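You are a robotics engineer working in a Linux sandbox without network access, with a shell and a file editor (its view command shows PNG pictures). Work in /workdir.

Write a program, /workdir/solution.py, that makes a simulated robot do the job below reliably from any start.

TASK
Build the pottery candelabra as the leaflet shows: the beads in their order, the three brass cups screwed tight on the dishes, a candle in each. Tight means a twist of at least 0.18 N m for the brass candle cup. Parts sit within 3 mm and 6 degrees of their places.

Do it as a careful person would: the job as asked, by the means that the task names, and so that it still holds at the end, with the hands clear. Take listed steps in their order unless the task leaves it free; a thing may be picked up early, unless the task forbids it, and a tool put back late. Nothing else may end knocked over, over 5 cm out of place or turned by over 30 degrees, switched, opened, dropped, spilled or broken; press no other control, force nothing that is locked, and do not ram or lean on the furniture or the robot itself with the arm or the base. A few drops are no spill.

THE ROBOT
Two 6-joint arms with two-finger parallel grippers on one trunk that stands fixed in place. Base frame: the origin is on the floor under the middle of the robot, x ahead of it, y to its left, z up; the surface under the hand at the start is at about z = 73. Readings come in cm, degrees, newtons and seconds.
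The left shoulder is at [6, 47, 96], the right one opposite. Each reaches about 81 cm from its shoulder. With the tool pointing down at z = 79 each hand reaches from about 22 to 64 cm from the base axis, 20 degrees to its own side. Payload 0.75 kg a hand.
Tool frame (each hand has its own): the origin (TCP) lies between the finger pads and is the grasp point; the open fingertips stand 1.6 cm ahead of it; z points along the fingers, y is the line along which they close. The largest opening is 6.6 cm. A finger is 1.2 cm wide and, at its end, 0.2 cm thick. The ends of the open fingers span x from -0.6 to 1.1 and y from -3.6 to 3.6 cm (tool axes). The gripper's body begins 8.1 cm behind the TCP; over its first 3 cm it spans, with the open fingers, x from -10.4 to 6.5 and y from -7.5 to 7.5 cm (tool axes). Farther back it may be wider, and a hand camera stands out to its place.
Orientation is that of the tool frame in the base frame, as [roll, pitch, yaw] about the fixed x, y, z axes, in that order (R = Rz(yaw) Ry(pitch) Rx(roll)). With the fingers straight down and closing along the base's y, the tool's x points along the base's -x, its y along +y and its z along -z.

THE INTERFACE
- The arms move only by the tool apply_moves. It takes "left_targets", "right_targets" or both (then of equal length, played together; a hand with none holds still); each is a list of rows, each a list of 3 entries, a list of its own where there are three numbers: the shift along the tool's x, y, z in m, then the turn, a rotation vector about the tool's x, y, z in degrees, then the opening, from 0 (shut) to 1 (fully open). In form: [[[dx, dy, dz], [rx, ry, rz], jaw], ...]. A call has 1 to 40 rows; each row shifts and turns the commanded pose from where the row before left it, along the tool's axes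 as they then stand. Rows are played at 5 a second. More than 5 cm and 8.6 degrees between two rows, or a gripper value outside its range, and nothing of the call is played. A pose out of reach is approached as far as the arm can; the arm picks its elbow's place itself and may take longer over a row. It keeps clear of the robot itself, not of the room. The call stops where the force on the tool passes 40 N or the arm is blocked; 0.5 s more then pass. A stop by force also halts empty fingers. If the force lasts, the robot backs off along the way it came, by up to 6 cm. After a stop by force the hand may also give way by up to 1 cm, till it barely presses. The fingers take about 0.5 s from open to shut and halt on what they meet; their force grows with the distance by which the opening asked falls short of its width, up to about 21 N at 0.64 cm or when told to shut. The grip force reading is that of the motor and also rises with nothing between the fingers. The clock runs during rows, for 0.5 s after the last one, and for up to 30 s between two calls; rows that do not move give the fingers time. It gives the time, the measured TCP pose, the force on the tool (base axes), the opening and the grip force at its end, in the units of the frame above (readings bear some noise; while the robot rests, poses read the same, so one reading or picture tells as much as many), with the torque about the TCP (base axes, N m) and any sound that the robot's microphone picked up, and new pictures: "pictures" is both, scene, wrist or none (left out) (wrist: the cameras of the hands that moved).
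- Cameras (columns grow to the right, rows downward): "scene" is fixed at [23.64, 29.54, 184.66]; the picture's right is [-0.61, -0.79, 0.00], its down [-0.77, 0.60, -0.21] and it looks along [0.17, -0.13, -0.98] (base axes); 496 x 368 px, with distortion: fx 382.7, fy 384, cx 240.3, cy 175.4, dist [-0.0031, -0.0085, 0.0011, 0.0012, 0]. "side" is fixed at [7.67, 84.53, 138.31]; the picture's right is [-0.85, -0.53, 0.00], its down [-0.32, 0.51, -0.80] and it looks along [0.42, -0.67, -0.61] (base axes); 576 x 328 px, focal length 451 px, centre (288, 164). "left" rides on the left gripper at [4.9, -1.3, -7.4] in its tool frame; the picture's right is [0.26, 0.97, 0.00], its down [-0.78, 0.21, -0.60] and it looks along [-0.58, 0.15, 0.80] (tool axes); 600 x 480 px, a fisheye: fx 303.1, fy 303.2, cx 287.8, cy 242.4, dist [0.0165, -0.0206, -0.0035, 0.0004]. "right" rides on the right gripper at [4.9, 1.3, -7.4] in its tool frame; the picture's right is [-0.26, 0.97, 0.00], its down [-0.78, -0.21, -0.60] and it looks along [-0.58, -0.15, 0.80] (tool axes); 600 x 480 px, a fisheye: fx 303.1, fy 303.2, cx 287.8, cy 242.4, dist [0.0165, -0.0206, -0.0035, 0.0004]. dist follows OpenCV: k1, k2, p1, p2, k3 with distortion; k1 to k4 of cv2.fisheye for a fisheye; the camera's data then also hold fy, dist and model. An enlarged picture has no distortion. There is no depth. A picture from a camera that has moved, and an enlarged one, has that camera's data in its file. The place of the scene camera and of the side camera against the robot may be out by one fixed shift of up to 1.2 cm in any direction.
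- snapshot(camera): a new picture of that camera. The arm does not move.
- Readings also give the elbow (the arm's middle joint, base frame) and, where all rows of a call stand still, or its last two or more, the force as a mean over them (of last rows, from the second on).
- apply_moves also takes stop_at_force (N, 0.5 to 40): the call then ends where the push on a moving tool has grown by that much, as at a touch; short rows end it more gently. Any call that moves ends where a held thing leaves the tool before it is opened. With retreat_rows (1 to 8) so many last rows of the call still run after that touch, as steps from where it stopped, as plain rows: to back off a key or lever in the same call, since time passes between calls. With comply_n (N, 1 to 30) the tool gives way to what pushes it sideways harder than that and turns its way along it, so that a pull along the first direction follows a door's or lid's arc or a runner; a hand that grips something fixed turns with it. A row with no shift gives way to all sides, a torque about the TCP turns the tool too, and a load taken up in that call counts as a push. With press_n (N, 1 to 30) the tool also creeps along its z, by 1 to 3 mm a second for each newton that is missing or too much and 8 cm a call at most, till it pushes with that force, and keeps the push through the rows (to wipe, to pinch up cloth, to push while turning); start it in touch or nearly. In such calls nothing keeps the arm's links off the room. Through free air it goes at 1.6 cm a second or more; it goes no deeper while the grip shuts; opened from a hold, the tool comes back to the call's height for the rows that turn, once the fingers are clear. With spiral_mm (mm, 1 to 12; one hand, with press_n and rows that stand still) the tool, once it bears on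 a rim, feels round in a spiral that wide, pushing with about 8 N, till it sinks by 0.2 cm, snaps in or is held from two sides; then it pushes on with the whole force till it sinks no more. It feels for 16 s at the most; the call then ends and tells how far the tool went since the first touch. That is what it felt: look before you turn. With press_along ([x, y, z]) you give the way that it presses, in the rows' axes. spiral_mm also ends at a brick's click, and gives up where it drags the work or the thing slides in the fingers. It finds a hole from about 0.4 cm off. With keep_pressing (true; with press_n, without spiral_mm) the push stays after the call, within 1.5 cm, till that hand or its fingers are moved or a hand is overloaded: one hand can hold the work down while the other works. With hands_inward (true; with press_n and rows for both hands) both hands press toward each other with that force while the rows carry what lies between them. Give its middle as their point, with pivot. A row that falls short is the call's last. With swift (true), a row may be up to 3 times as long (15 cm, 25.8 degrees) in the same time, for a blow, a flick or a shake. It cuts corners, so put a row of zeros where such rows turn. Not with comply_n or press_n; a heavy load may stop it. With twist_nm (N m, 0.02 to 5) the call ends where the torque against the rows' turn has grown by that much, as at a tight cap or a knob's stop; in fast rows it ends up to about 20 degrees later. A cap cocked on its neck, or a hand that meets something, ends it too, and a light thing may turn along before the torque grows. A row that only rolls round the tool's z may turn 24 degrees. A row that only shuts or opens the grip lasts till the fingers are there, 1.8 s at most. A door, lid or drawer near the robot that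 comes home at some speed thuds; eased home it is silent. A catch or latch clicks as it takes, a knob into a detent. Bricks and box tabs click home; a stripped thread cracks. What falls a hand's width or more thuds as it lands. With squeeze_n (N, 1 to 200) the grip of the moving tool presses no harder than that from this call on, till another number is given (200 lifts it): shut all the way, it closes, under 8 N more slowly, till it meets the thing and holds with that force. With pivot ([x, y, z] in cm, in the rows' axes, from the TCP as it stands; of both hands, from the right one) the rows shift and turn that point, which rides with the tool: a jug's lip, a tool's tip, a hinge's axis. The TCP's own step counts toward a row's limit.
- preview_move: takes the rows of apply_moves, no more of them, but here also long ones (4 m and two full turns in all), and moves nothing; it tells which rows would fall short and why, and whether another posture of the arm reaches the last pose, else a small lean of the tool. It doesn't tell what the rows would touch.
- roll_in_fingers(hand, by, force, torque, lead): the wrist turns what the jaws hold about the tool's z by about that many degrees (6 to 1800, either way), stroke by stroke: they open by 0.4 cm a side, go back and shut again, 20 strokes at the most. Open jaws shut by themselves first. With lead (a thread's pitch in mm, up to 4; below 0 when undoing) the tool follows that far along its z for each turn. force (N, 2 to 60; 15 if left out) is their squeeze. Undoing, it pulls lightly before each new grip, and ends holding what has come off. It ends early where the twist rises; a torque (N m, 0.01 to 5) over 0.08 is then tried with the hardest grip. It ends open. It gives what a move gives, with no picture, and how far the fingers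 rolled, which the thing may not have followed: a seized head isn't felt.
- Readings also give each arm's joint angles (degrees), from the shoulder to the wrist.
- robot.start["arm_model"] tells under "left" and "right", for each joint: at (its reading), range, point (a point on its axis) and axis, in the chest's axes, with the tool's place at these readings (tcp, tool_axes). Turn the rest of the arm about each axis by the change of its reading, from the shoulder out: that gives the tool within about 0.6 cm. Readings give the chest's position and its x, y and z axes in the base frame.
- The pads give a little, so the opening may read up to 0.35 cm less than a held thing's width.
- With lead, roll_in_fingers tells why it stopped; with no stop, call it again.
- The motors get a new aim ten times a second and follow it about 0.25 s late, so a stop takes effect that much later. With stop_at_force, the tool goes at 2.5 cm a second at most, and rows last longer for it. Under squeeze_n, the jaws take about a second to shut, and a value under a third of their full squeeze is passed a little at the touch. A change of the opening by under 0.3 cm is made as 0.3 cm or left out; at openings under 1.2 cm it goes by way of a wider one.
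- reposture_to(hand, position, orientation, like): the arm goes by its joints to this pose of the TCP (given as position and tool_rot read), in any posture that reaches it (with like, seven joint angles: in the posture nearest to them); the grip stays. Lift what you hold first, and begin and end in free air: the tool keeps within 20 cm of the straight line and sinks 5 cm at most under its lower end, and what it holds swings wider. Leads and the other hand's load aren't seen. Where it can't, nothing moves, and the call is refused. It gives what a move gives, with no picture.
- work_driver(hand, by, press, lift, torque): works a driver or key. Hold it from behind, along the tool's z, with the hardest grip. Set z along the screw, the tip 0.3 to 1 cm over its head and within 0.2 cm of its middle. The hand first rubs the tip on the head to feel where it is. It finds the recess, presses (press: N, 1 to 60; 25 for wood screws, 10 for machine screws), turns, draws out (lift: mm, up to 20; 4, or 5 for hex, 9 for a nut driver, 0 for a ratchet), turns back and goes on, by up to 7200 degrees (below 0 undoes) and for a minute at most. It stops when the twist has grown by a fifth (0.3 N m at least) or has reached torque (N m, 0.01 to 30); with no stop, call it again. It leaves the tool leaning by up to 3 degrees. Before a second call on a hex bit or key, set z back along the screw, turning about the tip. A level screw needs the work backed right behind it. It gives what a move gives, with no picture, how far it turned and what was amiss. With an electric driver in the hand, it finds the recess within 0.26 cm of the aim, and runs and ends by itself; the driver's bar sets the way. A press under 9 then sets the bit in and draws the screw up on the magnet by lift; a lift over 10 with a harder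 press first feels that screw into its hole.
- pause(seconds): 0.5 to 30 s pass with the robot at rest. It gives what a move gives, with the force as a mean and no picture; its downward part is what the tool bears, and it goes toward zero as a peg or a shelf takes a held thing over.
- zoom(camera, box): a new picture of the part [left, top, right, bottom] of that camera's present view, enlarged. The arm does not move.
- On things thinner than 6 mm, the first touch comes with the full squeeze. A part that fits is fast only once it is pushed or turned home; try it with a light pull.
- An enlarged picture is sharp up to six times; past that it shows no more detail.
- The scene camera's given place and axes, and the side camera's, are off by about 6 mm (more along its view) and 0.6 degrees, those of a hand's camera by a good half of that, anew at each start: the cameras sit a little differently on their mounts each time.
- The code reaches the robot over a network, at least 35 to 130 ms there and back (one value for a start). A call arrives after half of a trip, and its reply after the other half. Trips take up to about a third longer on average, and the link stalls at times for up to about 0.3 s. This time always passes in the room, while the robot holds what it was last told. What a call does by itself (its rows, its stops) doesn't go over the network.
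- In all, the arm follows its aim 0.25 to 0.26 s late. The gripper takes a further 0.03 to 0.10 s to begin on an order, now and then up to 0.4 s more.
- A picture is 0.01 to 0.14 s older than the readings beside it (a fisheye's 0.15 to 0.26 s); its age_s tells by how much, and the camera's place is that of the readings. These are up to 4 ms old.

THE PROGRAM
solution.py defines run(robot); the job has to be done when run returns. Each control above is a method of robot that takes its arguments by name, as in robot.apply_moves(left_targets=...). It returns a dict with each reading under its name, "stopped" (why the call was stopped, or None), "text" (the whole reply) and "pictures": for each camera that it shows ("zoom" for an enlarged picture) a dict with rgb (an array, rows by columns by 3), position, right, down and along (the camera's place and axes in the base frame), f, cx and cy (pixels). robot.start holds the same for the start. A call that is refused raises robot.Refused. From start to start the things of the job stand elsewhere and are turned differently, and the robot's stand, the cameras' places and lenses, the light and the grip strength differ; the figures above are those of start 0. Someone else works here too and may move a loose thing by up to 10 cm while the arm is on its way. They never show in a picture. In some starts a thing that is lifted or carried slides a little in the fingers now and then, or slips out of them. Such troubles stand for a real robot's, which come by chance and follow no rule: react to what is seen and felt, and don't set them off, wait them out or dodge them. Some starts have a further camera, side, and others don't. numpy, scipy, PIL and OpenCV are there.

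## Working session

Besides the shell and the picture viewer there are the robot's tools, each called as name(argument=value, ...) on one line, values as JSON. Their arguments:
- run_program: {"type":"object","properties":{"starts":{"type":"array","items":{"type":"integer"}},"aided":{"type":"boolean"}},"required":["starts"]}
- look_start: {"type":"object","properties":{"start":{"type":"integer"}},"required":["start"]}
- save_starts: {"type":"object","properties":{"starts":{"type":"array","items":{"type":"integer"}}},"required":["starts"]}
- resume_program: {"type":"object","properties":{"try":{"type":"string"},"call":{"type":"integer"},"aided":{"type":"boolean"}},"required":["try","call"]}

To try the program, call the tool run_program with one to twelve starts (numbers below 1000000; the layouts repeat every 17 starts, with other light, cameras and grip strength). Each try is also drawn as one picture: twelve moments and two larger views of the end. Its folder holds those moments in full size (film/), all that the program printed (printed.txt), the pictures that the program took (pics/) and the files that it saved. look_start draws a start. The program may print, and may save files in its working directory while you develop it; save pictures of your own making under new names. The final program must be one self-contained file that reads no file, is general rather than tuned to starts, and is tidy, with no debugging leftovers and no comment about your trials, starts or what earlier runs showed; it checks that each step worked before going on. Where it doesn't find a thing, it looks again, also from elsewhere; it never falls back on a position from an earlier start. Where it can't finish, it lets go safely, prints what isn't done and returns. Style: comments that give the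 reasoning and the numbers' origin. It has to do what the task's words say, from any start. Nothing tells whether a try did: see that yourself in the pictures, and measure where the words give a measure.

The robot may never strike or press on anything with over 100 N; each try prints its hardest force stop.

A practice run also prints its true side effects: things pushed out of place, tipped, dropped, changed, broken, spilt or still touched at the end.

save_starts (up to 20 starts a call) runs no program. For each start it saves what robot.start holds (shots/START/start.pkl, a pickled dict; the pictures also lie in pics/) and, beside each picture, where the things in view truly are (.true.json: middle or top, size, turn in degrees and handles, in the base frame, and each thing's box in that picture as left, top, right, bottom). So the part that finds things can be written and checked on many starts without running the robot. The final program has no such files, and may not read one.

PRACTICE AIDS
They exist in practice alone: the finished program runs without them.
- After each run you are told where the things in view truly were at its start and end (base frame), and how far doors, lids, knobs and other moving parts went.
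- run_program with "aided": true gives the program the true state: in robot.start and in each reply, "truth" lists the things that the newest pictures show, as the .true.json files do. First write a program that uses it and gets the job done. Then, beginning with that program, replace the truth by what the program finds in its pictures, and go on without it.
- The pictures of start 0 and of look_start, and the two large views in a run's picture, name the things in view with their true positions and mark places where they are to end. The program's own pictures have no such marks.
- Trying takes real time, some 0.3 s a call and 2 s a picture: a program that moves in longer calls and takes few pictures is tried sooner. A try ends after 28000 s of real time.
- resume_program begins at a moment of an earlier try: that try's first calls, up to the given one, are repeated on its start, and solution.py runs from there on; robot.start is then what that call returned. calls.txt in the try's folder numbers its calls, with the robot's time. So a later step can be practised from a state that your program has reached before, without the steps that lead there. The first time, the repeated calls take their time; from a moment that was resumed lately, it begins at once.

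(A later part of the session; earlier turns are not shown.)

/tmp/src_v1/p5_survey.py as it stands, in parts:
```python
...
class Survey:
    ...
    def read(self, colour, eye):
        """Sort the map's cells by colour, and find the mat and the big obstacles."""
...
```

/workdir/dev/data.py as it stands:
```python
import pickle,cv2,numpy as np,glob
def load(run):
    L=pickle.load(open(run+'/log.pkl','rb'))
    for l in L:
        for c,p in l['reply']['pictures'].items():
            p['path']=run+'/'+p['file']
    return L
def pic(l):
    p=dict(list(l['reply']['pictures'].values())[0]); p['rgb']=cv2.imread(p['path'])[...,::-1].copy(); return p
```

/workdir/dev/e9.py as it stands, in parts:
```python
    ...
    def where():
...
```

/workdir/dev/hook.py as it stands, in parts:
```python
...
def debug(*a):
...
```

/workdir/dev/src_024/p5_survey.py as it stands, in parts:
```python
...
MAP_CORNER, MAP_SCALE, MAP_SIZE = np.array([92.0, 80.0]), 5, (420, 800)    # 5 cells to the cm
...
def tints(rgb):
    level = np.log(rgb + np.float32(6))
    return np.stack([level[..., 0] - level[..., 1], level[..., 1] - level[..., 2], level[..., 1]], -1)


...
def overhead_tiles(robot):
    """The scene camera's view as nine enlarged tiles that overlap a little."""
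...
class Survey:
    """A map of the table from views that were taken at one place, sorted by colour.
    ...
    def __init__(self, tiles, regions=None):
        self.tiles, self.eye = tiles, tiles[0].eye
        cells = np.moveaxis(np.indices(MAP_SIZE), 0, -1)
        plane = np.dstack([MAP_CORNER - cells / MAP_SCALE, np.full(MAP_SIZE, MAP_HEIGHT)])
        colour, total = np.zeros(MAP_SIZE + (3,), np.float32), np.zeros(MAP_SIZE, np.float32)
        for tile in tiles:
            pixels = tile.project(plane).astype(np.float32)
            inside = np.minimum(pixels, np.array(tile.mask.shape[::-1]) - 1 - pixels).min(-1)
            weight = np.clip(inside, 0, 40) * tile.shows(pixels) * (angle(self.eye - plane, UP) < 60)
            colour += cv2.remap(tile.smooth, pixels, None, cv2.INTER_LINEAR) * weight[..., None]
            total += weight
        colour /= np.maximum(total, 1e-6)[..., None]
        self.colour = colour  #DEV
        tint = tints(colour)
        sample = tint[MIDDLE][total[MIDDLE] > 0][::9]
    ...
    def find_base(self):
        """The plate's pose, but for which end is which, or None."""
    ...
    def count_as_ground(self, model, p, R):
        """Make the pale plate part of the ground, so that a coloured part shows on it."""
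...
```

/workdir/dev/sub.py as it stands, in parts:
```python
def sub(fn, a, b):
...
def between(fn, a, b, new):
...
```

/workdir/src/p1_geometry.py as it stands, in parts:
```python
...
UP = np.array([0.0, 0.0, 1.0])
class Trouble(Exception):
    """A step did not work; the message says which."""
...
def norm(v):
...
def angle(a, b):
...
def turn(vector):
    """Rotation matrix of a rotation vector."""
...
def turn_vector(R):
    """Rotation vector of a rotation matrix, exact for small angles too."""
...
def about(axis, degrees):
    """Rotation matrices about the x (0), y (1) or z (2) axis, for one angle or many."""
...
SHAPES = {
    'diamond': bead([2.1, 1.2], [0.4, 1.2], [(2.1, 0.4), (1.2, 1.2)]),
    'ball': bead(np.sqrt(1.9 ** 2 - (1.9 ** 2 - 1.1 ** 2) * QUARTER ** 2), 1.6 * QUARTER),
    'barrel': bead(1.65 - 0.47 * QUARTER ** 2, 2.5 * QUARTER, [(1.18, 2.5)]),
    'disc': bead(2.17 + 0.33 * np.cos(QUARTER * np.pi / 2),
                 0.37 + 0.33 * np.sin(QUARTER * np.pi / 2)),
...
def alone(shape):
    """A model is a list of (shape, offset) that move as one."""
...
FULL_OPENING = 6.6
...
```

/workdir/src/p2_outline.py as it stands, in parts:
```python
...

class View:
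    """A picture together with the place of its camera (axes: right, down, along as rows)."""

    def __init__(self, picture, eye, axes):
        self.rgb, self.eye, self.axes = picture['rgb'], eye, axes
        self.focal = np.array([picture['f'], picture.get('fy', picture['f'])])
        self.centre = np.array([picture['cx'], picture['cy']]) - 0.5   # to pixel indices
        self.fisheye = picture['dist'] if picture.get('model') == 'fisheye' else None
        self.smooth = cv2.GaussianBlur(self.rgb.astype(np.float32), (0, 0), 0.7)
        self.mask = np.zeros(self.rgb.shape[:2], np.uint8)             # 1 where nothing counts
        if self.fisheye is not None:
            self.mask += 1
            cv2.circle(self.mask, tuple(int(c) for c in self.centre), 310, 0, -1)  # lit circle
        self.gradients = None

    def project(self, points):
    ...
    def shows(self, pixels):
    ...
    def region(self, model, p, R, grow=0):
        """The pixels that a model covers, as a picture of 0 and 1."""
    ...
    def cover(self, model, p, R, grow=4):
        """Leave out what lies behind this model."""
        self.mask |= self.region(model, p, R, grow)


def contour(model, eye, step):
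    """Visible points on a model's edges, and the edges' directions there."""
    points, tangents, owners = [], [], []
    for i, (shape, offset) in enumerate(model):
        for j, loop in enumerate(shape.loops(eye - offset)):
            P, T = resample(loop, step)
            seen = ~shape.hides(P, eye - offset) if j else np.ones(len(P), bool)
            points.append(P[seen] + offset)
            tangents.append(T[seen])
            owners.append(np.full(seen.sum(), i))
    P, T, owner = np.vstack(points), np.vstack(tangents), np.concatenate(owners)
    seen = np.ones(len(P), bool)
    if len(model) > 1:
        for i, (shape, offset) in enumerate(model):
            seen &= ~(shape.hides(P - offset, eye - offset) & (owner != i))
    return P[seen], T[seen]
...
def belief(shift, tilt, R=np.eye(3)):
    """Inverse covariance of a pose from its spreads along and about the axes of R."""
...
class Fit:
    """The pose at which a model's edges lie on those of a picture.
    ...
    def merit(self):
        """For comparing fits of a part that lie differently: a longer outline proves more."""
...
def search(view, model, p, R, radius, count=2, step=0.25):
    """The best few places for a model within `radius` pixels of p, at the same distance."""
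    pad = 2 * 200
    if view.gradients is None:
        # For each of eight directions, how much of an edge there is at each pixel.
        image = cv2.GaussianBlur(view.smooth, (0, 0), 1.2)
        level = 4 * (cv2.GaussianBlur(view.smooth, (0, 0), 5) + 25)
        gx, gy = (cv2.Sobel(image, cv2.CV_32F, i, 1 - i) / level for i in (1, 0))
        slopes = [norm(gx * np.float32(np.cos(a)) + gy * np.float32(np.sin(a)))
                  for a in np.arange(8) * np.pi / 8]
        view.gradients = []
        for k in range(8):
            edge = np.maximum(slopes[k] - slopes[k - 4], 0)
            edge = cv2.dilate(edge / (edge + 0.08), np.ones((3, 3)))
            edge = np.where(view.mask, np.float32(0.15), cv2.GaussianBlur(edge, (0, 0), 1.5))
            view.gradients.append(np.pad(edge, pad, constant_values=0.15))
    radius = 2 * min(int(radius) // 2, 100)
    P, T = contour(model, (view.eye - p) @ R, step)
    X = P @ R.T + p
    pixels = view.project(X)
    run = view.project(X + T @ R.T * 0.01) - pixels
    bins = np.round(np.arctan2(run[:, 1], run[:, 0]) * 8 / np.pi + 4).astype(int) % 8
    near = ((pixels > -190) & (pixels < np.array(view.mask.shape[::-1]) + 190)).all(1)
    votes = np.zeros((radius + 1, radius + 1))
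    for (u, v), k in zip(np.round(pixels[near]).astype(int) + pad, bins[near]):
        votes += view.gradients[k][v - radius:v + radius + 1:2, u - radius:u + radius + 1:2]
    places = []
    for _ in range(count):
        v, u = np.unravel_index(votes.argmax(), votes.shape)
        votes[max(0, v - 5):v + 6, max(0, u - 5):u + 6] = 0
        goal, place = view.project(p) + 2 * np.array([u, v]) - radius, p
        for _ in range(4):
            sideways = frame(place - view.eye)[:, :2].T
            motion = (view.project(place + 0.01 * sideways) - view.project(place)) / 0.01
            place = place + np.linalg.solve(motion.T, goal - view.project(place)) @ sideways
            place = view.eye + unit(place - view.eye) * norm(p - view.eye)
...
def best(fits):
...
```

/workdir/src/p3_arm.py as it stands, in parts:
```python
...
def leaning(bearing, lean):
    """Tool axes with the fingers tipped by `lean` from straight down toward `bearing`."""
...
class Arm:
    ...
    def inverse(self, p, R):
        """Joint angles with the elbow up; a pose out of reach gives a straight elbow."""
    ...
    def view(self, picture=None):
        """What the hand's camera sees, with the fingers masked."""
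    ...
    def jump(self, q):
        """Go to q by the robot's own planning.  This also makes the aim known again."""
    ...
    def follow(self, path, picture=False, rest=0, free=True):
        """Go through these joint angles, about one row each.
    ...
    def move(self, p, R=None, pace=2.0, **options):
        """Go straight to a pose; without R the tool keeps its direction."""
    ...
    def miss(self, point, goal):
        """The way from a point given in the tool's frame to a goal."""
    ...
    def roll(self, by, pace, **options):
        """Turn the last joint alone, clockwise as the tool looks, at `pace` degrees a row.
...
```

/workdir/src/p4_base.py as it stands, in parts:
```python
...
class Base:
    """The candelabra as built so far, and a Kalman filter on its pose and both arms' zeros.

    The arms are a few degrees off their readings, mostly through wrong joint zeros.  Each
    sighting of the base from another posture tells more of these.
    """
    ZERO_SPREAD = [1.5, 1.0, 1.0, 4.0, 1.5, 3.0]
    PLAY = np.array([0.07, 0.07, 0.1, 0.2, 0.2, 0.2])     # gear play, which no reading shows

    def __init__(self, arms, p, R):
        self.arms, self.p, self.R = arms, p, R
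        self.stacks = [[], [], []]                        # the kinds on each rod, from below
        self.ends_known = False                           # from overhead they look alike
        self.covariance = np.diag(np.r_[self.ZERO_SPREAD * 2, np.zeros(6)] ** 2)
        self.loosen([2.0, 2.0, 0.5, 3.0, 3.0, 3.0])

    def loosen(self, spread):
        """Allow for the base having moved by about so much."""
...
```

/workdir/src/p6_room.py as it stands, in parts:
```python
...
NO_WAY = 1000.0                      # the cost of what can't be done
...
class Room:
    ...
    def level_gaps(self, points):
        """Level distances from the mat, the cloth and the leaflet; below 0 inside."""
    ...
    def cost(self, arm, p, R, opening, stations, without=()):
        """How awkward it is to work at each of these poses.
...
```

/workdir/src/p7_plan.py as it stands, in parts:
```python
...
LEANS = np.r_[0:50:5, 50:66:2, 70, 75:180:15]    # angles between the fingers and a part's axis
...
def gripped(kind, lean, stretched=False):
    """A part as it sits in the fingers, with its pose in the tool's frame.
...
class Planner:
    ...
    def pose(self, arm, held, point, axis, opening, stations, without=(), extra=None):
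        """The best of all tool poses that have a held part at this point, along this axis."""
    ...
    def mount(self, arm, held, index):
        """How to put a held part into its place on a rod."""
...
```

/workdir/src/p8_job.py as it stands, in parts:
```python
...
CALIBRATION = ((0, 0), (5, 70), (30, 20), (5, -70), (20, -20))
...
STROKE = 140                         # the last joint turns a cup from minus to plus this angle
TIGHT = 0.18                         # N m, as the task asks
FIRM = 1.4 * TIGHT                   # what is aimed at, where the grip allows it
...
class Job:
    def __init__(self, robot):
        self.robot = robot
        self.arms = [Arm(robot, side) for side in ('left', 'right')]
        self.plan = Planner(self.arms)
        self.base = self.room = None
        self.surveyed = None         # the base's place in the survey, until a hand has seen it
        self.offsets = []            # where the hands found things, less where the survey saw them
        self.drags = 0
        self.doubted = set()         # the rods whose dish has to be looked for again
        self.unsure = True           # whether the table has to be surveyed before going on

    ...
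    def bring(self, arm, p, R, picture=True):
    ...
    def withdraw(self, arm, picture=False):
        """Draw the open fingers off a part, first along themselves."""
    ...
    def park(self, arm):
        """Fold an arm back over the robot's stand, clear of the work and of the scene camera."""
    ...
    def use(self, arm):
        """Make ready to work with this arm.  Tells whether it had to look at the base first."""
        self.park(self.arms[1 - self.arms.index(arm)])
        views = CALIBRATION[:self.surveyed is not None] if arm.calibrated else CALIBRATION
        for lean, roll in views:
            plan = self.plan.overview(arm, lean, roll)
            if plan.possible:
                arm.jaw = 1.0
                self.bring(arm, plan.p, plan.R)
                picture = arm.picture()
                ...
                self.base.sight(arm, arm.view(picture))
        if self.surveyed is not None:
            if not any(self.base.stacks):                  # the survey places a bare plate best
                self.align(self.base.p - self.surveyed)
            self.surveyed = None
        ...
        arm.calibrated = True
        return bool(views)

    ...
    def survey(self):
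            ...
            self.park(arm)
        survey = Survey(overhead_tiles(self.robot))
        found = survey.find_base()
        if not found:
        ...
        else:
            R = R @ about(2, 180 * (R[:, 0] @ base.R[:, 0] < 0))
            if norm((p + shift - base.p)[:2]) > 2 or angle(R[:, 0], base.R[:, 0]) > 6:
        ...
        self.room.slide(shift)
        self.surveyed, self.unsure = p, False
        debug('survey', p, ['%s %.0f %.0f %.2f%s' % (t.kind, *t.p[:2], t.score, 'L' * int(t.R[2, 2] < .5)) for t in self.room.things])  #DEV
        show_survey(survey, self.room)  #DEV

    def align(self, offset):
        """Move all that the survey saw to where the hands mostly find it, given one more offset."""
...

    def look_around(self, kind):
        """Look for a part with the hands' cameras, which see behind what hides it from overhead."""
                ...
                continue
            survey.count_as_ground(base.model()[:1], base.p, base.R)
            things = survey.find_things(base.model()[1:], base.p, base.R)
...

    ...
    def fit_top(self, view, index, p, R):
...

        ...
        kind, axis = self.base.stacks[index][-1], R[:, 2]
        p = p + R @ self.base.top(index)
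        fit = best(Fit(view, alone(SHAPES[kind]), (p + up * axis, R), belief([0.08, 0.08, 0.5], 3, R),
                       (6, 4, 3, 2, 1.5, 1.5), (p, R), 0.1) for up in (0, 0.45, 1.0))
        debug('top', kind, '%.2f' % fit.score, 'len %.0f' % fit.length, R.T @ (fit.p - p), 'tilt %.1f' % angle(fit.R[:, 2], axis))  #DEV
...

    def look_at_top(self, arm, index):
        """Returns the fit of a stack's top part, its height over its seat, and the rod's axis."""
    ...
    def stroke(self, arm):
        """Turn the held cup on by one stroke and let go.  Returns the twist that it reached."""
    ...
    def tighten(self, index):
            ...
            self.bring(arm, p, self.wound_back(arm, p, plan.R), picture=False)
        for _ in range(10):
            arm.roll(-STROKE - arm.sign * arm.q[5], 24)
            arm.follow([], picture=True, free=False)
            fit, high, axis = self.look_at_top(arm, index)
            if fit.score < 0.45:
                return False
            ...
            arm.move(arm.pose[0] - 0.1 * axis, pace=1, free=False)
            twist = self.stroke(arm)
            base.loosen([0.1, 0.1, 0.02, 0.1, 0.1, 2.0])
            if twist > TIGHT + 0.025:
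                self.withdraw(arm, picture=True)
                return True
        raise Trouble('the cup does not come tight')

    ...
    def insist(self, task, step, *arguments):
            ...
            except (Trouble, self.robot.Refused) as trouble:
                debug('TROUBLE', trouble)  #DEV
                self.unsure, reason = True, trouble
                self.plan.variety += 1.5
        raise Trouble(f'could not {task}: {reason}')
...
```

View /workdir/runs/025_start211/film.png

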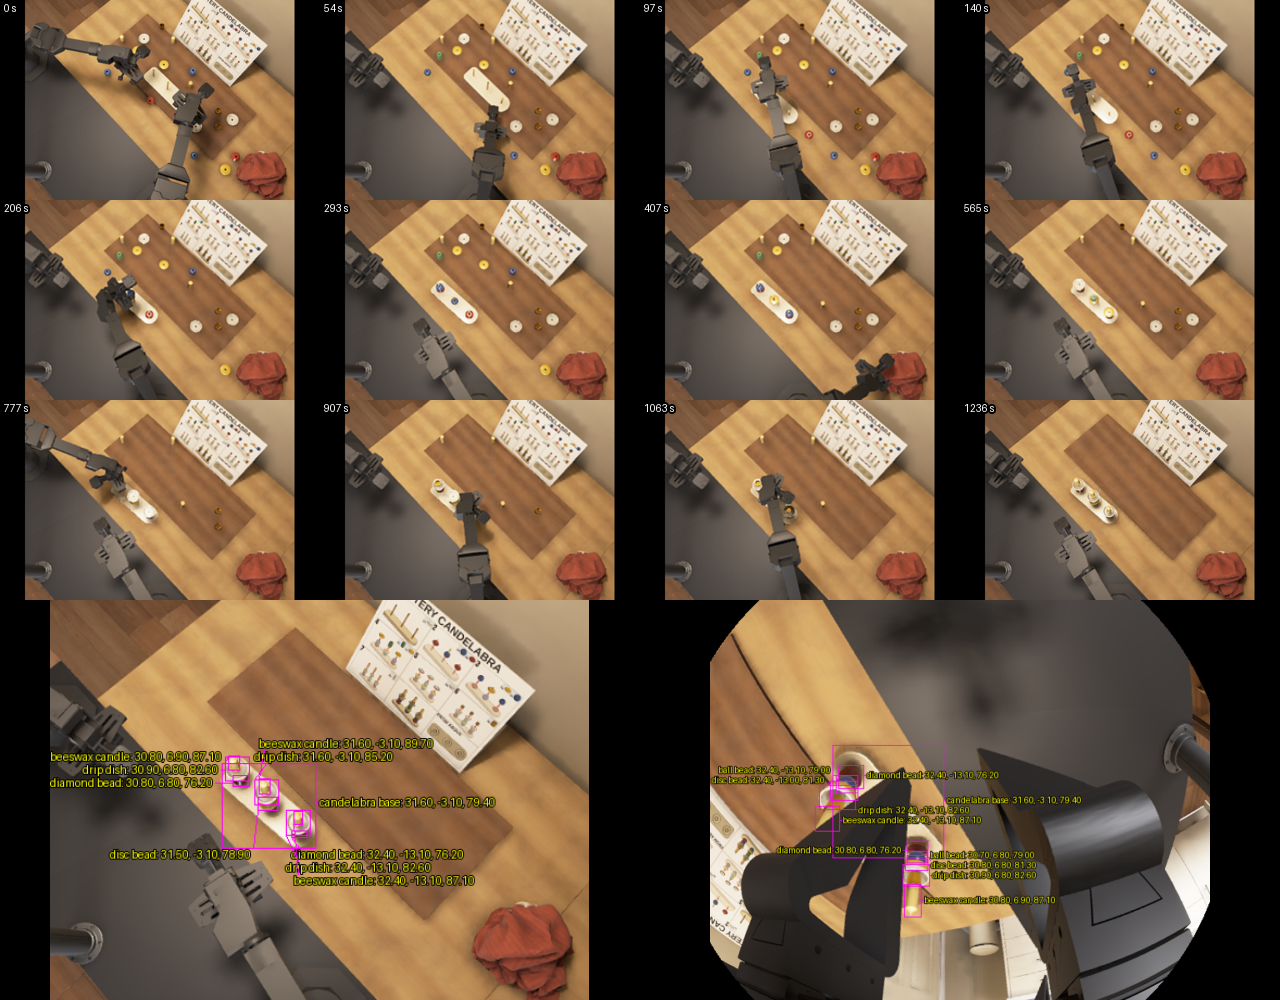

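```bash
cd /workdir && for s in 210 229 218; do echo "== $s"; ls -la --time-style=full-iso runs/025_start$s | tail -12; cat runs/025_start$s/debug.txt | tail -5; cat runs/025_start$s/printed.txt; done; free -m; nproc; dmesg 2>/dev/null | tail -5; cat /sys/fs/cgroup/memory.max /sys/fs/cgroup/memory.peak /sys/fs/cgroup/memory.events 2>/dev/null
```

```text
== 210
-rw-r--r--  1 agent agent 392051 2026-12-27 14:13:10.091654387 +0000 im_0015_left.png
-rw-r--r--  1 agent agent 395562 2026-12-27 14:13:14.563654186 +0000 im_0016_left.png
-rw-r--r--  1 agent agent 377351 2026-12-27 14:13:19.283653974 +0000 im_0017_left.png
-rw-r--r--  1 agent agent  72175 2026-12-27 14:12:39.693975030 +0000 ov_0011_survey.jpg
-rw-r--r--  1 agent agent  54837 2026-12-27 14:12:51.204290233 +0000 ov_0012_base.jpg
-rw-r--r--  1 agent agent  58917 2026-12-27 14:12:58.607278207 +0000 ov_0013_base.jpg
-rw-r--r--  1 agent agent  59161 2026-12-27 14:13:03.519045128 +0000 ov_0014_base.jpg
-rw-r--r--  1 agent agent  58081 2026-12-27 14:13:10.154499244 +0000 ov_0015_base.jpg
-rw-r--r--  1 agent agent  58620 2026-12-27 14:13:14.619618291 +0000 ov_0016_base.jpg
drwxr-xr-x  2 agent agent   4096 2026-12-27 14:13:19.205618729 +0000 pics
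-rw-r--r--  1 agent agent      0 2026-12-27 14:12:18.696950888 +0000 printed.txt
-rw-r--r--  1 agent agent 110284 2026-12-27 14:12:18.167861550 +0000 solution.py
[16 29s] sight left score 0.85 len 133 doubt 0.22 [ 0.07  0.03  0.04  0.01 -0.11 -0.05]
[16 29s] offset [-0.81  0.52  0.  ] base [47.5   8.89 75.78] [ -0.15  -0.62 -90.9 ]
[16 29s] drag [-20.   1.   0.] ['diamond'] left cost 2.7
[16 29s] grasp left diamond [36.88 13.71 74.24] cost 15.3 lean 0 [46.85 39.09 93.69 -0.   47.22 49.71]
[17 31s]   follow left 7 miss [ 0.11 -0.11 -0.18  0.39 -0.07 -0.26] xyz [ 0.03  0.26 -0.17] F [0.1, -0.5, 0.9] 
== 229
-rw-r--r--  1 agent agent  52592 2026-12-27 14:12:22.974747955 +0000 ov_0012_base.jpg
-rw-r--r--  1 agent agent  54500 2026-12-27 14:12:30.622598929 +0000 ov_0013_base.jpg
-rw-r--r--  1 agent agent  55435 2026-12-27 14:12:36.945969308 +0000 ov_0014_base.jpg
-rw-r--r--  1 agent agent  55903 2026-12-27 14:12:42.997390126 +0000 ov_0015_base.jpg
-rw-r--r--  1 agent agent  56193 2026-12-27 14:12:48.300745073 +0000 ov_0016_base.jpg
-rw-r--r--  1 agent agent  64495 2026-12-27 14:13:01.005160524 +0000 ov_0019_base.jpg
-rw-r--r--  1 agent agent  64218 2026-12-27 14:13:07.779178617 +0000 ov_0020_base.jpg
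-rw-r--r--  1 agent agent  63656 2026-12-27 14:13:13.236488807 +0000 ov_0021_base.jpg
-rw-r--r--  1 agent agent  62569 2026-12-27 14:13:19.907733378 +0000 ov_0022_base.jpg
drwxr-xr-x  2 agent agent   4096 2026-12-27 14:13:24.243653751 +0000 pics
-rw-r--r--  1 agent agent      0 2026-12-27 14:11:39.287354295 +0000 printed.txt
-rw-r--r--  1 agent agent 110284 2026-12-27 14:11:38.717927056 +0000 solution.py
[21 44s]   follow right 9 miss [-0.19  0.06 -0.12  0.12  0.02 -0.39] xyz [-0.16  0.05 -0.02] F [2.4, 2.3, -0.5] 
[21 44s] sight right score 0.87 len 123 doubt 0.27 [ 0.07 -0.08  0.04 -0.02 -0.18 -0.38]
[22 49s]   follow right 15 miss [ 0.02 -0.39  0.4  -0.3  -0.38  0.18] xyz [-0.06  0.05 -0.19] F [-2.4, -3.3, -0.3] 
[22 49s] sight right score 0.87 len 110 doubt 0.21 [-0.18  0.04 -0.11 -0.03  0.35  0.04]
[23 51s]   follow right 9 miss [ 0.19  0.31 -0.21  0.14  0.23  0.24] xyz [ 0.19 -0.14  0.21] F [2.3, 3.6, -1.0] 
== 218
-rw-r--r--  1 agent agent 434153 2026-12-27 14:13:09.619654408 +0000 im_0014_left.png
-rw-r--r--  1 agent agent 422819 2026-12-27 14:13:15.907654126 +0000 im_0015_left.png
-rw-r--r--  1 agent agent 430147 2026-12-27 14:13:20.495653920 +0000 im_0016_left.png
-rw-r--r--  1 agent agent  65522 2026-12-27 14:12:45.583655488 +0000 ov_0011_survey.jpg
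-rw-r--r--  1 agent agent  64009 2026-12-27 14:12:58.030110220 +0000 ov_0012_base.jpg
-rw-r--r--  1 agent agent  62550 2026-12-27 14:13:03.676330219 +0000 ov_0013_base.jpg
-rw-r--r--  1 agent agent  64254 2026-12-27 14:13:09.808068578 +0000 ov_0014_base.jpg
-rw-r--r--  1 agent agent  61491 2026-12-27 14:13:16.093055040 +0000 ov_0015_base.jpg
-rw-r--r--  1 agent agent  64303 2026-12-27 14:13:20.654705831 +0000 ov_0016_base.jpg
drwxr-xr-x  2 agent agent   4096 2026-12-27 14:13:20.433135137 +0000 pics
-rw-r--r--  1 agent agent      0 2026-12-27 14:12:21.061096863 +0000 printed.txt
-rw-r--r--  1 agent agent 110284 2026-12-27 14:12:20.469024462 +0000 solution.py
[16 30s]   follow left 9 miss [ 0.19  0.05  0.14  0.24  0.3  -0.45] xyz [0.26 0.03 0.15] F [2.7, -2.7, 0.6] 
[16 30s] sight left score 0.88 len 101 doubt 0.22 [ 0.04  0.04  0.    0.   -0.05 -0.02]
[16 30s] offset [ 1.48 -0.28  0.  ] base [41.28 14.47 75.54] [ 0.01 -1.19  0.06]
[16 30s] drag [-6. -3.  0.] [] right cost 1.0
[17 32s]   follow left 11 miss [ 0.15  0.15 -0.21 -0.28 -0.06  0.22] xyz [-0.05  0.12 -0.04] F [0.9, -3.1, 0.9] 
               total        used        free      shared  buff/cache   available
Mem:            3984         368        3371          13         490        3615
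Swap:              0           0           0
2
```

```bash
cd /workdir && cat dev/env.py dev/replay.py; cat dev/t20.py; df -h . | tail -1; du -sh runs
```

```text
import os, sys, glob, pickle, json, time
os.environ['DEVOUT']='1'; sys.path.insert(0,'/workdir/dev')
for _f in sorted(glob.glob('/workdir/src/p*.py'))+['/workdir/dev/hook.py']: exec(compile(open(_f).read(),_f,'exec'))
from mont import mont
from data import load, pic
class Fake:
    def __init__(s,start): s.start=start
def calls(run):
    out=[]; f=open(run+'/calls.pkl','rb')
    while True:
        try: l=pickle.load(f)
        except EOFError: return out
        for p in l['reply']['pictures'].values(): p['path']=run+'/'+p['file']
        out.append(l)
def withrgb(p): p=dict(p); p['rgb']=cv2.imread(p['path'])[...,::-1].copy(); return p
# helpers to rebuild views of earlier runs (exec after env.py)
import re, zlib, base64
def job_at(run, n):
    st=sorted(glob.glob(run+'/state_*.pkl')); ns=[int(s[-8:-4]) for s in st]
    k=min(range(len(ns)), key=lambda i: abs(ns[i]-n)+ (0 if ns[i]>=n else 60))
    job=restore(base64.b64encode(zlib.compress(open(st[k],'rb').read())), None)
    prev=[s for s,m in zip(st,ns) if m<=n]
    if prev: job.base.stacks=restore(base64.b64encode(zlib.compress(open(prev[-1],'rb').read())), None).base.stacks
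    else: job.base.stacks=[[],[],[]]
    return job
def view_at(job, C, n):
    c=C[n]; side=[k for k in c['reply']['pictures'] if k in('left','right')][0]
    arm=job.arms[side=='right']; arm.note(c['reply'])
    return arm, arm.view(withrgb(c['reply']['pictures'][side]))
def vec(s): return np.array([float(x) for x in s.split()])
def lines(run, pat):
    for l in open(run+'/debug.txt'):
        m=re.match(r'\[(\d+) \d+s\] '+pat, l)
        if m: yield int(m.group(1)), l, [vec(x) for x in re.findall(r'\[([-0-9. e]+)\]', l)]
# planner dry run on surveyed layouts
__name__='x'
exec(open('dev/t18.py').read())
import pickle
class Tiles2(Tiles):
    def __init__(s,run):
        s.t=[withrgb(c['reply']['pictures']['zoom']) for c in calls(run) if c['call']=='zoom'][:9]; s.start={'pictures':{'scene':{'rgb':np.zeros((368,496,3))}}}
def dry(s):
    fn='dev/sv_%d.pkl'%s
    if not os.path.exists(fn):
        r=Tiles2(sorted(glob.glob('runs/*_start%d'%s))[-1])
        S=Survey(overhead_tiles(r)); B=S.find_base(); th=S.find_things(BARE_BASE,*B)
        pickle.dump((S.mat,S.cloth,S.leaflet,B,[(t.kind,t.p,t.R,t.score) for t in th]),open(fn,'wb'))
    class S: pass
    S.mat,S.cloth,S.leaflet,B,th=pickle.load(open(fn,'rb')); th=[Thing(*t) for t in th]; S.regions=(S.mat,S.cloth,S.leaflet)
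    off=np.r_[json.load(open(f'shots/{s%17}/pics/000_scene.true.json'))['things'][0]['centre'][:2]-B[0][:2],0]; B=(B[0]+off,B[1])
    robot=Fake(pickle.load(open('shots/0/start.pkl','rb'))); arms=[Arm(robot,h) for h in ('left','right')]
    base=Base(arms,*B); P=Planner(arms); room=P.room=Room(S,th,base); room.slide(off); out=[]
    def go(arm,p,R): arm.read=arm.inverse(p,R); arm.parked=False; arms[1-arms.index(arm)].parked=True
    def fetch(things,index):
        pl=P.grasp(things,index)
        if not pl.possible: raise Trouble('no grasp')
        go(pl.arm,pl.p,pl.R); pl.arm.held=pl.held; room.things.remove(pl.thing); out.append('%s:%s(%.0f,%.0f)L%.0f t%.0f'%(pl.arm.side[0],pl.thing.kind[:4],*pl.thing.p[:2],angle(pl.held.R[:,2],-UP),pl.tightness)); return pl.arm
    def down(arm,index=None,shift=None):
        pl=P.set_down(arm,index,shift)
        if not pl.possible: raise Trouble('no spot')
        h=arm.held; room.things.append(Thing(h.kind,pl.p+pl.R@h.p,pl.R@h.R,1)); arm.held=None; out.append('-> (%.0f,%.0f)%s c%.0f'%(*room.things[-1].p[:2],'L'*int(room.things[-1].R[2,2]<.5),pl.cost))
    t0=time.time()
    try:
        for k in range(8):
            shift,way,pl=P.drag(); out.append('drag %s+%s yaw %.0f %s c%.0f'%(base.p[:2],shift[:2],base.yaw,pl.arm.side,pl.cost))
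            if not way: break
            down(fetch(way[:1],None),shift=shift)
        base.p=base.p+shift; base.p[2]=room.floor(base.p)+1.83
        for level,kinds in enumerate(LEAFLET):
            out.append('\n  ')
            for i in (0,2,1):
                for k in range(6):
                    far=[]; kind=kinds[i]
                    things=[t for t in far if t.kind==kind] or far[:1] or [t for t in room.things if t.kind==kind]
                    wanted=all(t.kind==kind for t in things); bl=P.blocker(things,i if wanted else None)
                    if far: out.append('FAR%d'%len(far))
                    if bl: out.append('BLOCK')
                    if bl or not wanted: down(fetch([bl] if bl else things,None)); continue
                    arm=fetch(things,i); pl=P.mount(arm,arm.held,i)
                    if pl.possible: base.stacks[i].append(kinds[i]); arm.held=None; out.append('m%.0f |'%pl.cost); break
                    down(arm,i)
                else: raise Trouble('loops')
    except Trouble as e:
        out.append('TROUBLE %s %s'%(e,[(t.kind,t.p) for t in room.things]))
        for t in room.things[:0]:
            for arm in arms:
                for lean in (50,55,60,65,70,75):
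                    h=gripped(t.kind,lean); R=leaning(arm.bearing(t.p),lean); p=t.p-R@h.p
                    print(t.kind,t.p,arm.side,lean,'spare %.1f'%arm.spare(p,R),room.arm_gaps(arm,arm.inverse(p,R),4,[t]))
    print(s,'%.0fs'%(time.time()-t0),' '.join(out))
for s in sys.argv[1:]: dry(int(s))
/dev/vda        252G  7.5G   74G  10% /
5.8G	runs
```

```bash
cd /workdir && cp -r src dev/src_025 && cat > /tmp/ed.py <<'EOF'
exec(open('/workdir/dev/sub.py').read())
sub(2, """        self.gradients = None
""", """        self.edge_maps = None
""")
sub(2, """        self.mask |= self.region(model, p, R, grow)
""", """        self.mask |= self.region(model, p, R, grow)

    def edges(self):
        \"\"\"For each of eight directions, how much of an edge there is at each pixel (0 to 255).\"\"\"
        if self.edge_maps is None:
            image = cv2.GaussianBlur(self.smooth, (0, 0), 1.2)
            level = 4 * (cv2.GaussianBlur(self.smooth, (0, 0), 5) + 25)
            gx, gy = (cv2.Sobel(image, cv2.CV_32F, i, 1 - i) / level for i in (1, 0))
            slopes = [norm(gx * np.float32(np.cos(a)) + gy * np.float32(np.sin(a)))
                      for a in np.arange(8) * np.pi / 8]
            self.edge_maps = np.empty((8,) + self.mask.shape, np.uint8)
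            for k in range(8):
                edge = np.maximum(slopes[k] - slopes[k - 4], 0)
                edge = cv2.dilate(255 * edge / (edge + 0.08), np.ones((3, 3)))
                edge = cv2.GaussianBlur(edge, (0, 0), 1.5)
                self.edge_maps[k] = np.where(self.mask, UNSEEN, edge.round())
        return self.edge_maps
""")
sub(2, """class View:
""", """UNSEEN = 38                          # a weak edge, assumed wherever a picture shows nothing


class View:
""")
between(2, "    pad = 2 * 200\n", "    radius = 2 * min(int(radius) // 2, 100)\n", "")
EOF
cat dev/sub.py
```

```text
def sub(fn, a, b):
    import glob
    fn=glob.glob('/workdir/src/p%s_*.py'%fn)[0] if isinstance(fn,int) else fn
    s=open(fn).read(); assert s.count(a)==1, (fn, a[:60], s.count(a)); open(fn,'w').write(s.replace(a,b))
def between(fn, a, b, new):
    import glob
    fn=glob.glob('/workdir/src/p%s_*.py'%fn)[0]
    s=open(fn).read(); i=s.index(a); j=s.index(b,i) if b else len(s); open(fn,'w').write(s[:i]+new+s[j:])
```

```bash
cd /workdir && cat >> /tmp/ed.py <<'EOF'
between(2, "    near = ((pixels > -190)", "    places = []\n", """    beyond = np.maximum(-pixels, pixels - view.mask.shape[::-1]).max(1)    # the picture's border
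    near = beyond < 190
    pad = radius + 2 + int(beyond[near].max(initial=0))
    edges = np.pad(view.edges(), ((0, 0), (pad, pad), (pad, pad)), constant_values=UNSEEN)
    votes = np.zeros((radius + 1, radius + 1), np.int32)
    for (u, v), k in zip(np.round(pixels[near]).astype(int) + pad, bins[near]):
        votes += edges[k, v - radius:v + radius + 1:2, u - radius:u + radius + 1:2]
""")
sub(8, """        for _ in range(10):
            arm.roll(-STROKE""", """        firmest = [0.0, 0.0]
        for _ in range(10):
            arm.roll(-STROKE""")
sub(8, """            twist = self.stroke(arm)
            base.loosen([0.1, 0.1, 0.02, 0.1, 0.1, 2.0])
            if twist > TIGHT + 0.025:
                self.withdraw(arm, picture=True)
                return True
""", """            firmest = sorted(firmest + [self.stroke(arm)])[-2:]
            base.loosen([0.1, 0.1, 0.02, 0.1, 0.1, 2.0])
            # A twist that is only just enough has to be reached with two grips, to rule out noise.
            if firmest[1] >= FIRM or firmest[0] > TIGHT + 0.02:
                print(f'The cup on rod {index + 1} has taken a twist of {firmest[1]:.2f} N m.')
                self.withdraw(arm, picture=True)
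                return True
""")
sub(8, """                debug('TROUBLE', trouble)  #DEV
""", """                debug('TROUBLE', trouble)  #DEV
                print(f'Trouble while trying to {task}: {trouble}.')
""")
EOF
python /tmp/ed.py && python dev/t40.py && sed -n '/^def search/,/^def best/p' src/p2_outline.py; cat src/p*.py | grep -v '#DEV$' | awk 'length>100{print NR": "length": "$0}'; python -m pyflakes --version; python -m flake8 --version; python -m pylint --version; python --version
```

```text
start peak 48 MB now 48
(369, 496, 3)
tiles peak 83 MB now 83
survey peak 167 MB now 154
[0 0s] base in map 0.85 90
things peak 167 MB now 165
6.832389831542969
['dish 44.8 -34.8 0.90', 'dish 60.5 -45.3 0.87', 'barrel 42.8 19.3 0.86', 'ball 64.6 -13.6 0.84', 'dish 59.6 18.4 0.83', 'diamond 48.0 -58.5 0.83', 'ball 33.8 -44.0 0.83', 'ball 32.2 17.6 0.82', 'disc 52.1 16.0 0.81', 'disc 40.0 -59.1 0.81', 'cup 71.5 16.4 0.79', 'disc 56.6 -0.1 0.77', 'diamond 37.9 -9.3 0.77', 'cup 52.2 -42.4 0.75', 'candle 57.6 -18.0 0.74', 'cup 58.2 -37.1 0.73', 'candle 50.2 25.5 0.72', 'candle 69.4 5.9 0.62']
freed peak 167 MB now 139
drag peak 167 MB now 146
0.06366801261901855
grasp peak 167 MB now 146
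0.3298380374908447
def search(view, model, p, R, radius, count=2, step=0.25):
    """The best few places for a model within `radius` pixels of p, at the same distance."""
    radius = 2 * min(int(radius) // 2, 100)
    P, T = contour(model, (view.eye - p) @ R, step)
    X = P @ R.T + p
    pixels = view.project(X)
    run = view.project(X + T @ R.T * 0.01) - pixels
    bins = np.round(np.arctan2(run[:, 1], run[:, 0]) * 8 / np.pi + 4).astype(int) % 8
    beyond = np.maximum(-pixels, pixels - view.mask.shape[::-1]).max(1)    # the picture's border
    near = beyond < 190
    pad = radius + 2 + int(beyond[near].max(initial=0))
    edges = np.pad(view.edges(), ((0, 0), (pad, pad), (pad, pad)), constant_values=UNSEEN)
    votes = np.zeros((radius + 1, radius + 1), np.int32)
    for (u, v), k in zip(np.round(pixels[near]).astype(int) + pad, bins[near]):
        votes += edges[k, v - radius:v + radius + 1:2, u - radius:u + radius + 1:2]
    places = []
    for _ in range(count):
        v, u = np.unravel_index(votes.argmax(), votes.shape)
        votes[max(0, v - 5):v + 6, max(0, u - 5):u + 6] = 0
        goal, place = view.project(p) + 2 * np.array([u, v]) - radius, p
        for _ in range(4):
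            sideways = frame(place - view.eye)[:, :2].T
            motion = (view.project(place + 0.01 * sideways) - view.project(place)) / 0.01
            place = place + np.linalg.solve(motion.T, goal - view.project(place)) @ sideways
            place = view.eye + unit(place - view.eye) * norm(p - view.eye)
        places.append(place)
    return places


def best(fits):
494: 101:         M = np.swapaxes(about(2, np.degrees(bearing)) @ about(1, np.degrees(tip + bend)), -1, -2) @ R
595: 101:         """Send rows to the robot.  A stop that was not asked for is trouble, as is falling short."""
646: 101:         return self.inverse(p0 + (p1 - p0) * t[:, None], np.array([turn(twist * k) @ R0 for k in t]))
795: 103:         return best([fit, Fit(view, model, (rough.p, rough.R), weight, (4, 3, 2, 1.5, 1.5), expected)])
806: 105:         S = C @ self.covariance @ C.T + (J * self.PLAY ** 2) @ J.T + np.diag([0.03] * 3 + [0.1] * 3) ** 2
854: 102:     return np.stack([level[..., 0] - level[..., 1], level[..., 1] - level[..., 2], level[..., 1]], -1)
910: 101:             weight = np.clip(inside, 0, 40) * tile.shows(pixels) * (angle(self.eye - plane, UP) < 60)
991: 101:             cv2.fillPoly(covered, [cv2.convexHull(np.round(8 * cells).astype(np.int32))], 1, shift=3)
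1005: 102:                 cv2.circle(match, (int(where[1]), int(where[0])), int(0.6 * reach * MAP_SCALE), 0, -1)
1316: 102:         return np.minimum(costs, [self.mount(arm, gripped(kind, lean), index).cost for lean in LEANS])
1371: 104:                 + NO_WAY * (free < size + 2) + NO_WAY * (np.abs(room.level_gaps(spots)[0]) < size + 1.5)
1450: 103:         cost = self.room.cost(arm, p, R, FULL_OPENING, [(0, 0), (-2, 0)]) + 0.3 * more + 0.5 * distance
1628: 106:             fits.append((fit.merit() * (1 if R[2, 2] > 0.999 else 0.95 if R[2, 2] > -0.5 else 0.85), fit))
1636: 101:         if thing.kind == 'ball':     # only its small hole shows its axis, which takes a finer search
1660: 101:             tilts = [turn(R @ tilt) @ R0 for tilt in ((0, 0, 0), (0, 14, 0), (0, -14, 0), (0, 30, 0),
1680: 102:         fit = best(Fit(view, alone(SHAPES[kind]), (p + up * axis, R), belief([0.08, 0.08, 0.5], 3, R),
1711: 101:                     raise Trouble('no hand can get at one' if things else 'there is none to be seen')
1856: 101:             arm.move(arm.pose[0] + (arm.miss(foot, mouth) @ axis + end) * axis, pace=0.8, free=False)
1974: 101:         """Whether the top part of a stack is really there, looking from several sides if need be."""
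Python 3.13.15
python3.13: No module named pyflakes
python3.13: No module named flake8
python3.13: No module named pylint
```

```bash
cd /workdir && grep -H "base in map" runs/02[2-5]*/debug.txt | awk '{gsub(/\[/,"",$1); split($1,a,":"); if (a[2]>100) print a[1], a[2], $6}' | sed 's/runs.//; s/.debug.txt//' | sort -k3 -n | head -20; echo; grep -H "base in map" runs/02[2-5]*/debug.txt | awk '{print $6}' | sort -n | head -5; grep -h "look around" runs/*/debug.txt | cut -c1-200 | head
```

```text
025_start223 347 0.45
022_start3 437 0.50
022_start3 467 0.52
024_start220 362 0.53
022_start3 548 0.54
022_start3 575 0.54
022_start3 603 0.54
022_start3 631 0.54
022_start3 659 0.54
022_start3 687 0.54
022_start3 715 0.54
022_start3 743 0.54
022_start3 771 0.54
022_start3 799 0.54
022_start3 827 0.54
022_start5 630 0.54
022_start5 642 0.54
022_start5 654 0.54
024_start220 349 0.54
022_start4 347 0.56

0.45
0.50
0.52
0.53
0.54
[296 490s] look around ['cup 71 38 0.74', 'cup 60 -15 0.73', 'dish 51 -18 0.72', 'candle 53 27 0.70', 'candle 62 33 0.67', 'dish 69 49 0.50']
[299 501s] look around ['cup 47 -38 0.74', 'disc 24 -13 0.55', 'candle 61 15 0.49', 'cup 60 -24 0.46', 'diamond 62 -45 0.45']
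[302 512s] look around ['cup 69 37 0.83', 'barrel 48 50 0.78', 'dish 69 49 0.70', 'candle 60 33 0.67', 'candle 51 27 0.52', 'disc 37 82 0.44']
[305 524s] look around ['cup 47 -38 0.72', 'dish 61 -23 0.58', 'cup 27 -56 0.55']
[308 537s] look around ['barrel 47 49 0.76', 'candle 52 25 0.46', 'candle 60 33 0.43']
[311 549s] look around ['dish 61 -23 0.62', 'cup 47 -38 0.47', 'cup 36 -77 0.45', 'cup 42 -77 0.45', 'dish 55 -78 0.44']
[634 1070s] look around ['candle 60 33 0.69', 'candle 51 27 0.68', 'cup 23 12 0.63']
[637 1077s] look around ['candle 57 12 0.45']
[640 1084s] look around ['candle 60 33 0.68', 'candle 51 27 0.52', 'disc 37 82 0.41']
[643 1094s] look around ['cup 27 -55 0.47']
```

```bash
cd /workdir && cat > /tmp/ed.py <<'EOF'
exec(open('/workdir/dev/sub.py').read())
# ---- looking for the base from elsewhere
sub(8, """        self.surveyed = None         # the base's place in the survey, until a hand has seen it
""", """        self.surveyed = None         # the base's place in the last survey, if it showed there
        self.sighted = False         # whether a hand has seen the base since then
""")
sub(8, "views = CALIBRATION[:self.surveyed is not None] if arm.calibrated else CALIBRATION",
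       "views = CALIBRATION[:0 if self.sighted else 1] if arm.calibrated else CALIBRATION")
between(8, "        if self.surveyed is not None:\n            if not any(self.base.stacks):", "        return bool(views)", """        if not self.sighted and self.surveyed is not None and not any(self.base.stacks):
            self.align(self.base.p - self.surveyed)        # the survey places a bare plate best
            debug('offset', self.room.shift, 'base', self.base.p, turn_vector(self.base.R))  #DEV
        arm.calibrated = self.sighted = True
""")
between(8, "        survey = Survey(overhead_tiles(self.robot))\n", "            R = R @ about(2, 180 * (R[:, 0]", """        survey, base = Survey(overhead_tiles(self.robot)), self.base
        found, shift = survey.find_base(), self.room.shift if self.room else np.zeros(3)
        if base is None:
            p, R = found or self.seek_base(survey.regions)
            base = self.base = Base(self.arms, p, R)
        else:
            # Where the stacks hide too much of the plate, a hand will look where it last stood.
            p, R = found or (base.p - shift, base.R)
""")
sub(8, "        self.surveyed, self.unsure = p, False\n", "        self.surveyed, self.sighted, self.unsure = p if found else None, False, False\n")
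between(8, "    def look_around(self, kind):", "            survey.count_as_ground(", '''    def hand_surveys(self, regions):
        """Surveys from the hands' cameras, which see behind what hides things from overhead."""
        for side, bearing in ((0, -60), (1, 60), (0, -15), (1, 15), (0, 20), (1, -20)):
            arm = self.arms[side]
            p, R = arm.shoulder + about(2, bearing) @ [34, 0, 5], leaning(bearing, 0)
            if self.room:
                self.use(arm)
                arm.jaw = 1.0
                self.bring(arm, p, R)
            else:                    # nothing is mapped yet, but this is 28 cm over the table
                self.park(self.arms[1 - side])
                arm.parked = False
                arm.jump(arm.inverse(p, R))
                arm.follow([], picture=True, free=False)
            try:
                yield Survey([arm.view()], regions)
            except Trouble:          # too little of the table shows from here
                continue

    def seek_base(self, regions):
        for survey in self.hand_surveys(regions):
            found = survey.find_base()
            if found:
                return found
        raise Trouble('the base does not show')

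    def look_around(self, kind):
        """Look for a part of this kind from several places, until one turns up."""
        base, room = self.base, self.room
        for survey in self.hand_surveys(room.regions):
''')
sub(8, """        if self.surveyed is not None:
            self.use(min(""", """        if not self.sighted:
            self.use(min(""")
# ---- long lines
sub(3, """        M = np.swapaxes(about(2, np.degrees(bearing)) @ about(1, np.degrees(tip + bend)), -1, -2) @ R
""", """        forearm = about(2, np.degrees(bearing)) @ about(1, np.degrees(tip + bend))
        M = np.swapaxes(forearm, -1, -2) @ R
""")
sub(3, "Send rows to the robot.  A stop that was not asked for is trouble, as is falling short.", "Send rows to the robot.  Falling short is trouble, as is a stop not asked for.")
sub(3, """        return self.inverse(p0 + (p1 - p0) * t[:, None], np.array([turn(twist * k) @ R0 for k in t]))
""", """        turns = np.array([turn(twist * k) for k in t])
        return self.inverse(p0 + (p1 - p0) * t[:, None], turns @ R0)
""")
sub(4, """        return best([fit, Fit(view, model, (rough.p, rough.R), weight, (4, 3, 2, 1.5, 1.5), expected)])
""", """        fine = Fit(view, model, (rough.p, rough.R), weight, (4, 3, 2, 1.5, 1.5), expected)
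        return best([fit, fine])
""")
sub(4, """        S = C @ self.covariance @ C.T + (J * self.PLAY ** 2) @ J.T + np.diag([0.03] * 3 + [0.1] * 3) ** 2
""", """        S = C @ self.covariance @ C.T + (J * self.PLAY ** 2) @ J.T + np.diag(self.SCATTER ** 2)
""")
sub(4, """# gear play, which no reading shows
""", """# gear play, which no reading shows
    SCATTER = np.array([0.03, 0.03, 0.03, 0.1, 0.1, 0.1])  # of a fit, in place and in turn
""")
sub(5, """    level = np.log(rgb + np.float32(6))
    return np.stack([level[..., 0] - level[..., 1], level[..., 1] - level[..., 2], level[..., 1]], -1)
""", """    red, green, blue = np.moveaxis(np.log(rgb + np.float32(6)), -1, 0)
    return np.stack([red - green, green - blue, green], -1)
""")
sub(5, """            weight = np.clip(inside, 0, 40) * tile.shows(pixels) * (angle(self.eye - plane, UP) < 60)
""", """            weight = np.clip(inside, 0, 40) * tile.shows(pixels) * steep
""")
sub(5, """        for tile in tiles:
            pixels = tile.project(plane)""", """        steep = angle(self.eye - plane, UP) < 60           # a flatter view smears the parts
        for tile in tiles:
            pixels = tile.project(plane)""")
sub(5, """            cv2.fillPoly(covered, [cv2.convexHull(np.round(8 * cells).astype(np.int32))], 1, shift=3)
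""", """            hull = cv2.convexHull(np.round(8 * cells).astype(np.int32))
            cv2.fillPoly(covered, [hull], 1, shift=3)
""")
sub(5, """                cv2.circle(match, (int(where[1]), int(where[0])), int(0.6 * reach * MAP_SCALE), 0, -1)
""", """                centre = int(where[1]), int(where[0])
                cv2.circle(match, centre, int(0.6 * reach * MAP_SCALE), 0, -1)
""")
sub(7, """        return np.minimum(costs, [self.mount(arm, gripped(kind, lean), index).cost for lean in LEANS])
""", """        at_once = [self.mount(arm, gripped(kind, lean), index).cost for lean in LEANS]
        return np.minimum(costs, at_once)
""")
sub(7, """                + NO_WAY * (free < size + 2) + NO_WAY * (np.abs(room.level_gaps(spots)[0]) < size + 1.5)
""", """                + NO_WAY * (free < size + 2)
                + NO_WAY * (np.abs(room.level_gaps(spots)[0]) < size + 1.5)
""")
sub(7, """        cost = self.room.cost(arm, p, R, FULL_OPENING, [(0, 0), (-2, 0)]) + 0.3 * more + 0.5 * distance
""", """        cost = self.room.cost(arm, p, R, FULL_OPENING, [(0, 0), (-2, 0)])
        cost += 0.3 * more + 0.5 * distance
""")
sub(8, """            fits.append((fit.merit() * (1 if R[2, 2] > 0.999 else 0.95 if R[2, 2] > -0.5 else 0.85), fit))
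""", """            usual = 1 if R[2, 2] > 0.999 else 0.95 if R[2, 2] > -0.5 else 0.85
            fits.append((usual * fit.merit(), fit))
""")
sub(8, "# only its small hole shows its axis, which takes a finer search", "# only its small hole shows its axis, so the search is finer")
sub(8, """            tilts = [turn(R @ tilt) @ R0 for tilt in ((0, 0, 0), (0, 14, 0), (0, -14, 0), (0, 30, 0),
                                                      (0, -30, 0), (10, 0, 0), (-10, 0, 0))]
""", """            tilts = [turn(R @ (x, y, 0)) @ R0 for x, y in
                     ((0, 0), (0, 14), (0, -14), (0, 30), (0, -30), (10, 0), (-10, 0))]
""")
sub(8, """        p = p + R @ self.base.top(index)
        fit = best(Fit(view, alone(SHAPES[kind]), (p + up * axis, R), belief([0.08, 0.08, 0.5], 3, R),
""", """        p, weight = p + R @ self.base.top(index), belief([0.08, 0.08, 0.5], 3, R)
        fit = best(Fit(view, alone(SHAPES[kind]), (p + up * axis, R), weight,
""")
sub(8, "'no hand can get at one' if things else 'there is none to be seen'", "'no hand can get at one' if things else 'none is to be seen'")
sub(8, """            arm.move(arm.pose[0] + (arm.miss(foot, mouth) @ axis + end) * axis, pace=0.8, free=False)
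""", """            left = arm.miss(foot, mouth) @ axis + end
            arm.move(arm.pose[0] + left * axis, pace=0.8, free=False)
""")
sub(8, "Whether the top part of a stack is really there, looking from several sides if need be.", "Whether the top part of a stack is really there, seen from other sides if need be.")
sub(8, "            fit, high, axis = self.look_at_top(arm, index)\n            if fit.score < 0.45:", "            fit, _, axis = self.look_at_top(arm, index)\n            if fit.score < 0.45:")
EOF
python /tmp/ed.py && cat > dev/final.sh <<'EOF'
#!/bin/bash
cd /workdir
cat src/p*.py | grep -v '#DEV$' | python -c "import sys;sys.stdout.write(sys.stdin.read().rstrip()+'\n')" > ${1:-solution.py}
python -m py_compile ${1:-solution.py} && awk 'length>100{print NR": "length": "$0}' ${1:-solution.py}; wc -l ${1:-solution.py}
EOF
bash dev/final.sh /tmp/final.py
cat > dev/lint.py <<'EOF'
import ast, sys, builtins, symtable
src=open(sys.argv[1]).read(); tree=ast.parse(src)
loads={n.id for n in ast.walk(tree) if isinstance(n,ast.Name) and isinstance(n.ctx,ast.Load)}
attrs={n.attr for n in ast.walk(tree) if isinstance(n,ast.Attribute) and isinstance(n.ctx,ast.Load)}
top=symtable.symtable(src,'x','exec'); names={s.get_name() for s in top.get_symbols() if s.is_assigned() or s.is_imported() or s.is_namespace()}
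print('unused globals', names-loads)
def walk(t):
    for s in t.get_symbols():
        if s.is_global() and s.is_referenced() and s.get_name() not in names and not hasattr(builtins,s.get_name()): print('undefined',t.get_name(),s.get_name())
    for c in t.get_children(): walk(c)
walk(top)
for f in ast.walk(tree):
    if isinstance(f,ast.FunctionDef):
        st={n.id for n in ast.walk(f) if isinstance(n,ast.Name) and isinstance(n.ctx,ast.Store)}|{a.arg for a in f.args.args}
        ld={n.id for n in ast.walk(f) if isinstance(n,ast.Name) and isinstance(n.ctx,ast.Load)}
        if st-ld-{'_','self'}: print('unused in',f.name,st-ld-{'_','self'})
        if f.name not in loads|attrs and not f.name.startswith('__'): print('unused def',f.name)
print('unused attrs',{n.attr for n in ast.walk(tree) if isinstance(n,ast.Attribute) and isinstance(n.ctx,ast.Store)}-attrs)
EOF
python dev/lint.py /tmp/final.py
```

```text
2076 /tmp/final.py
unused globals set()
undefined top self
undefined top index
unused in hides {'eye'}
unused attrs set()
```

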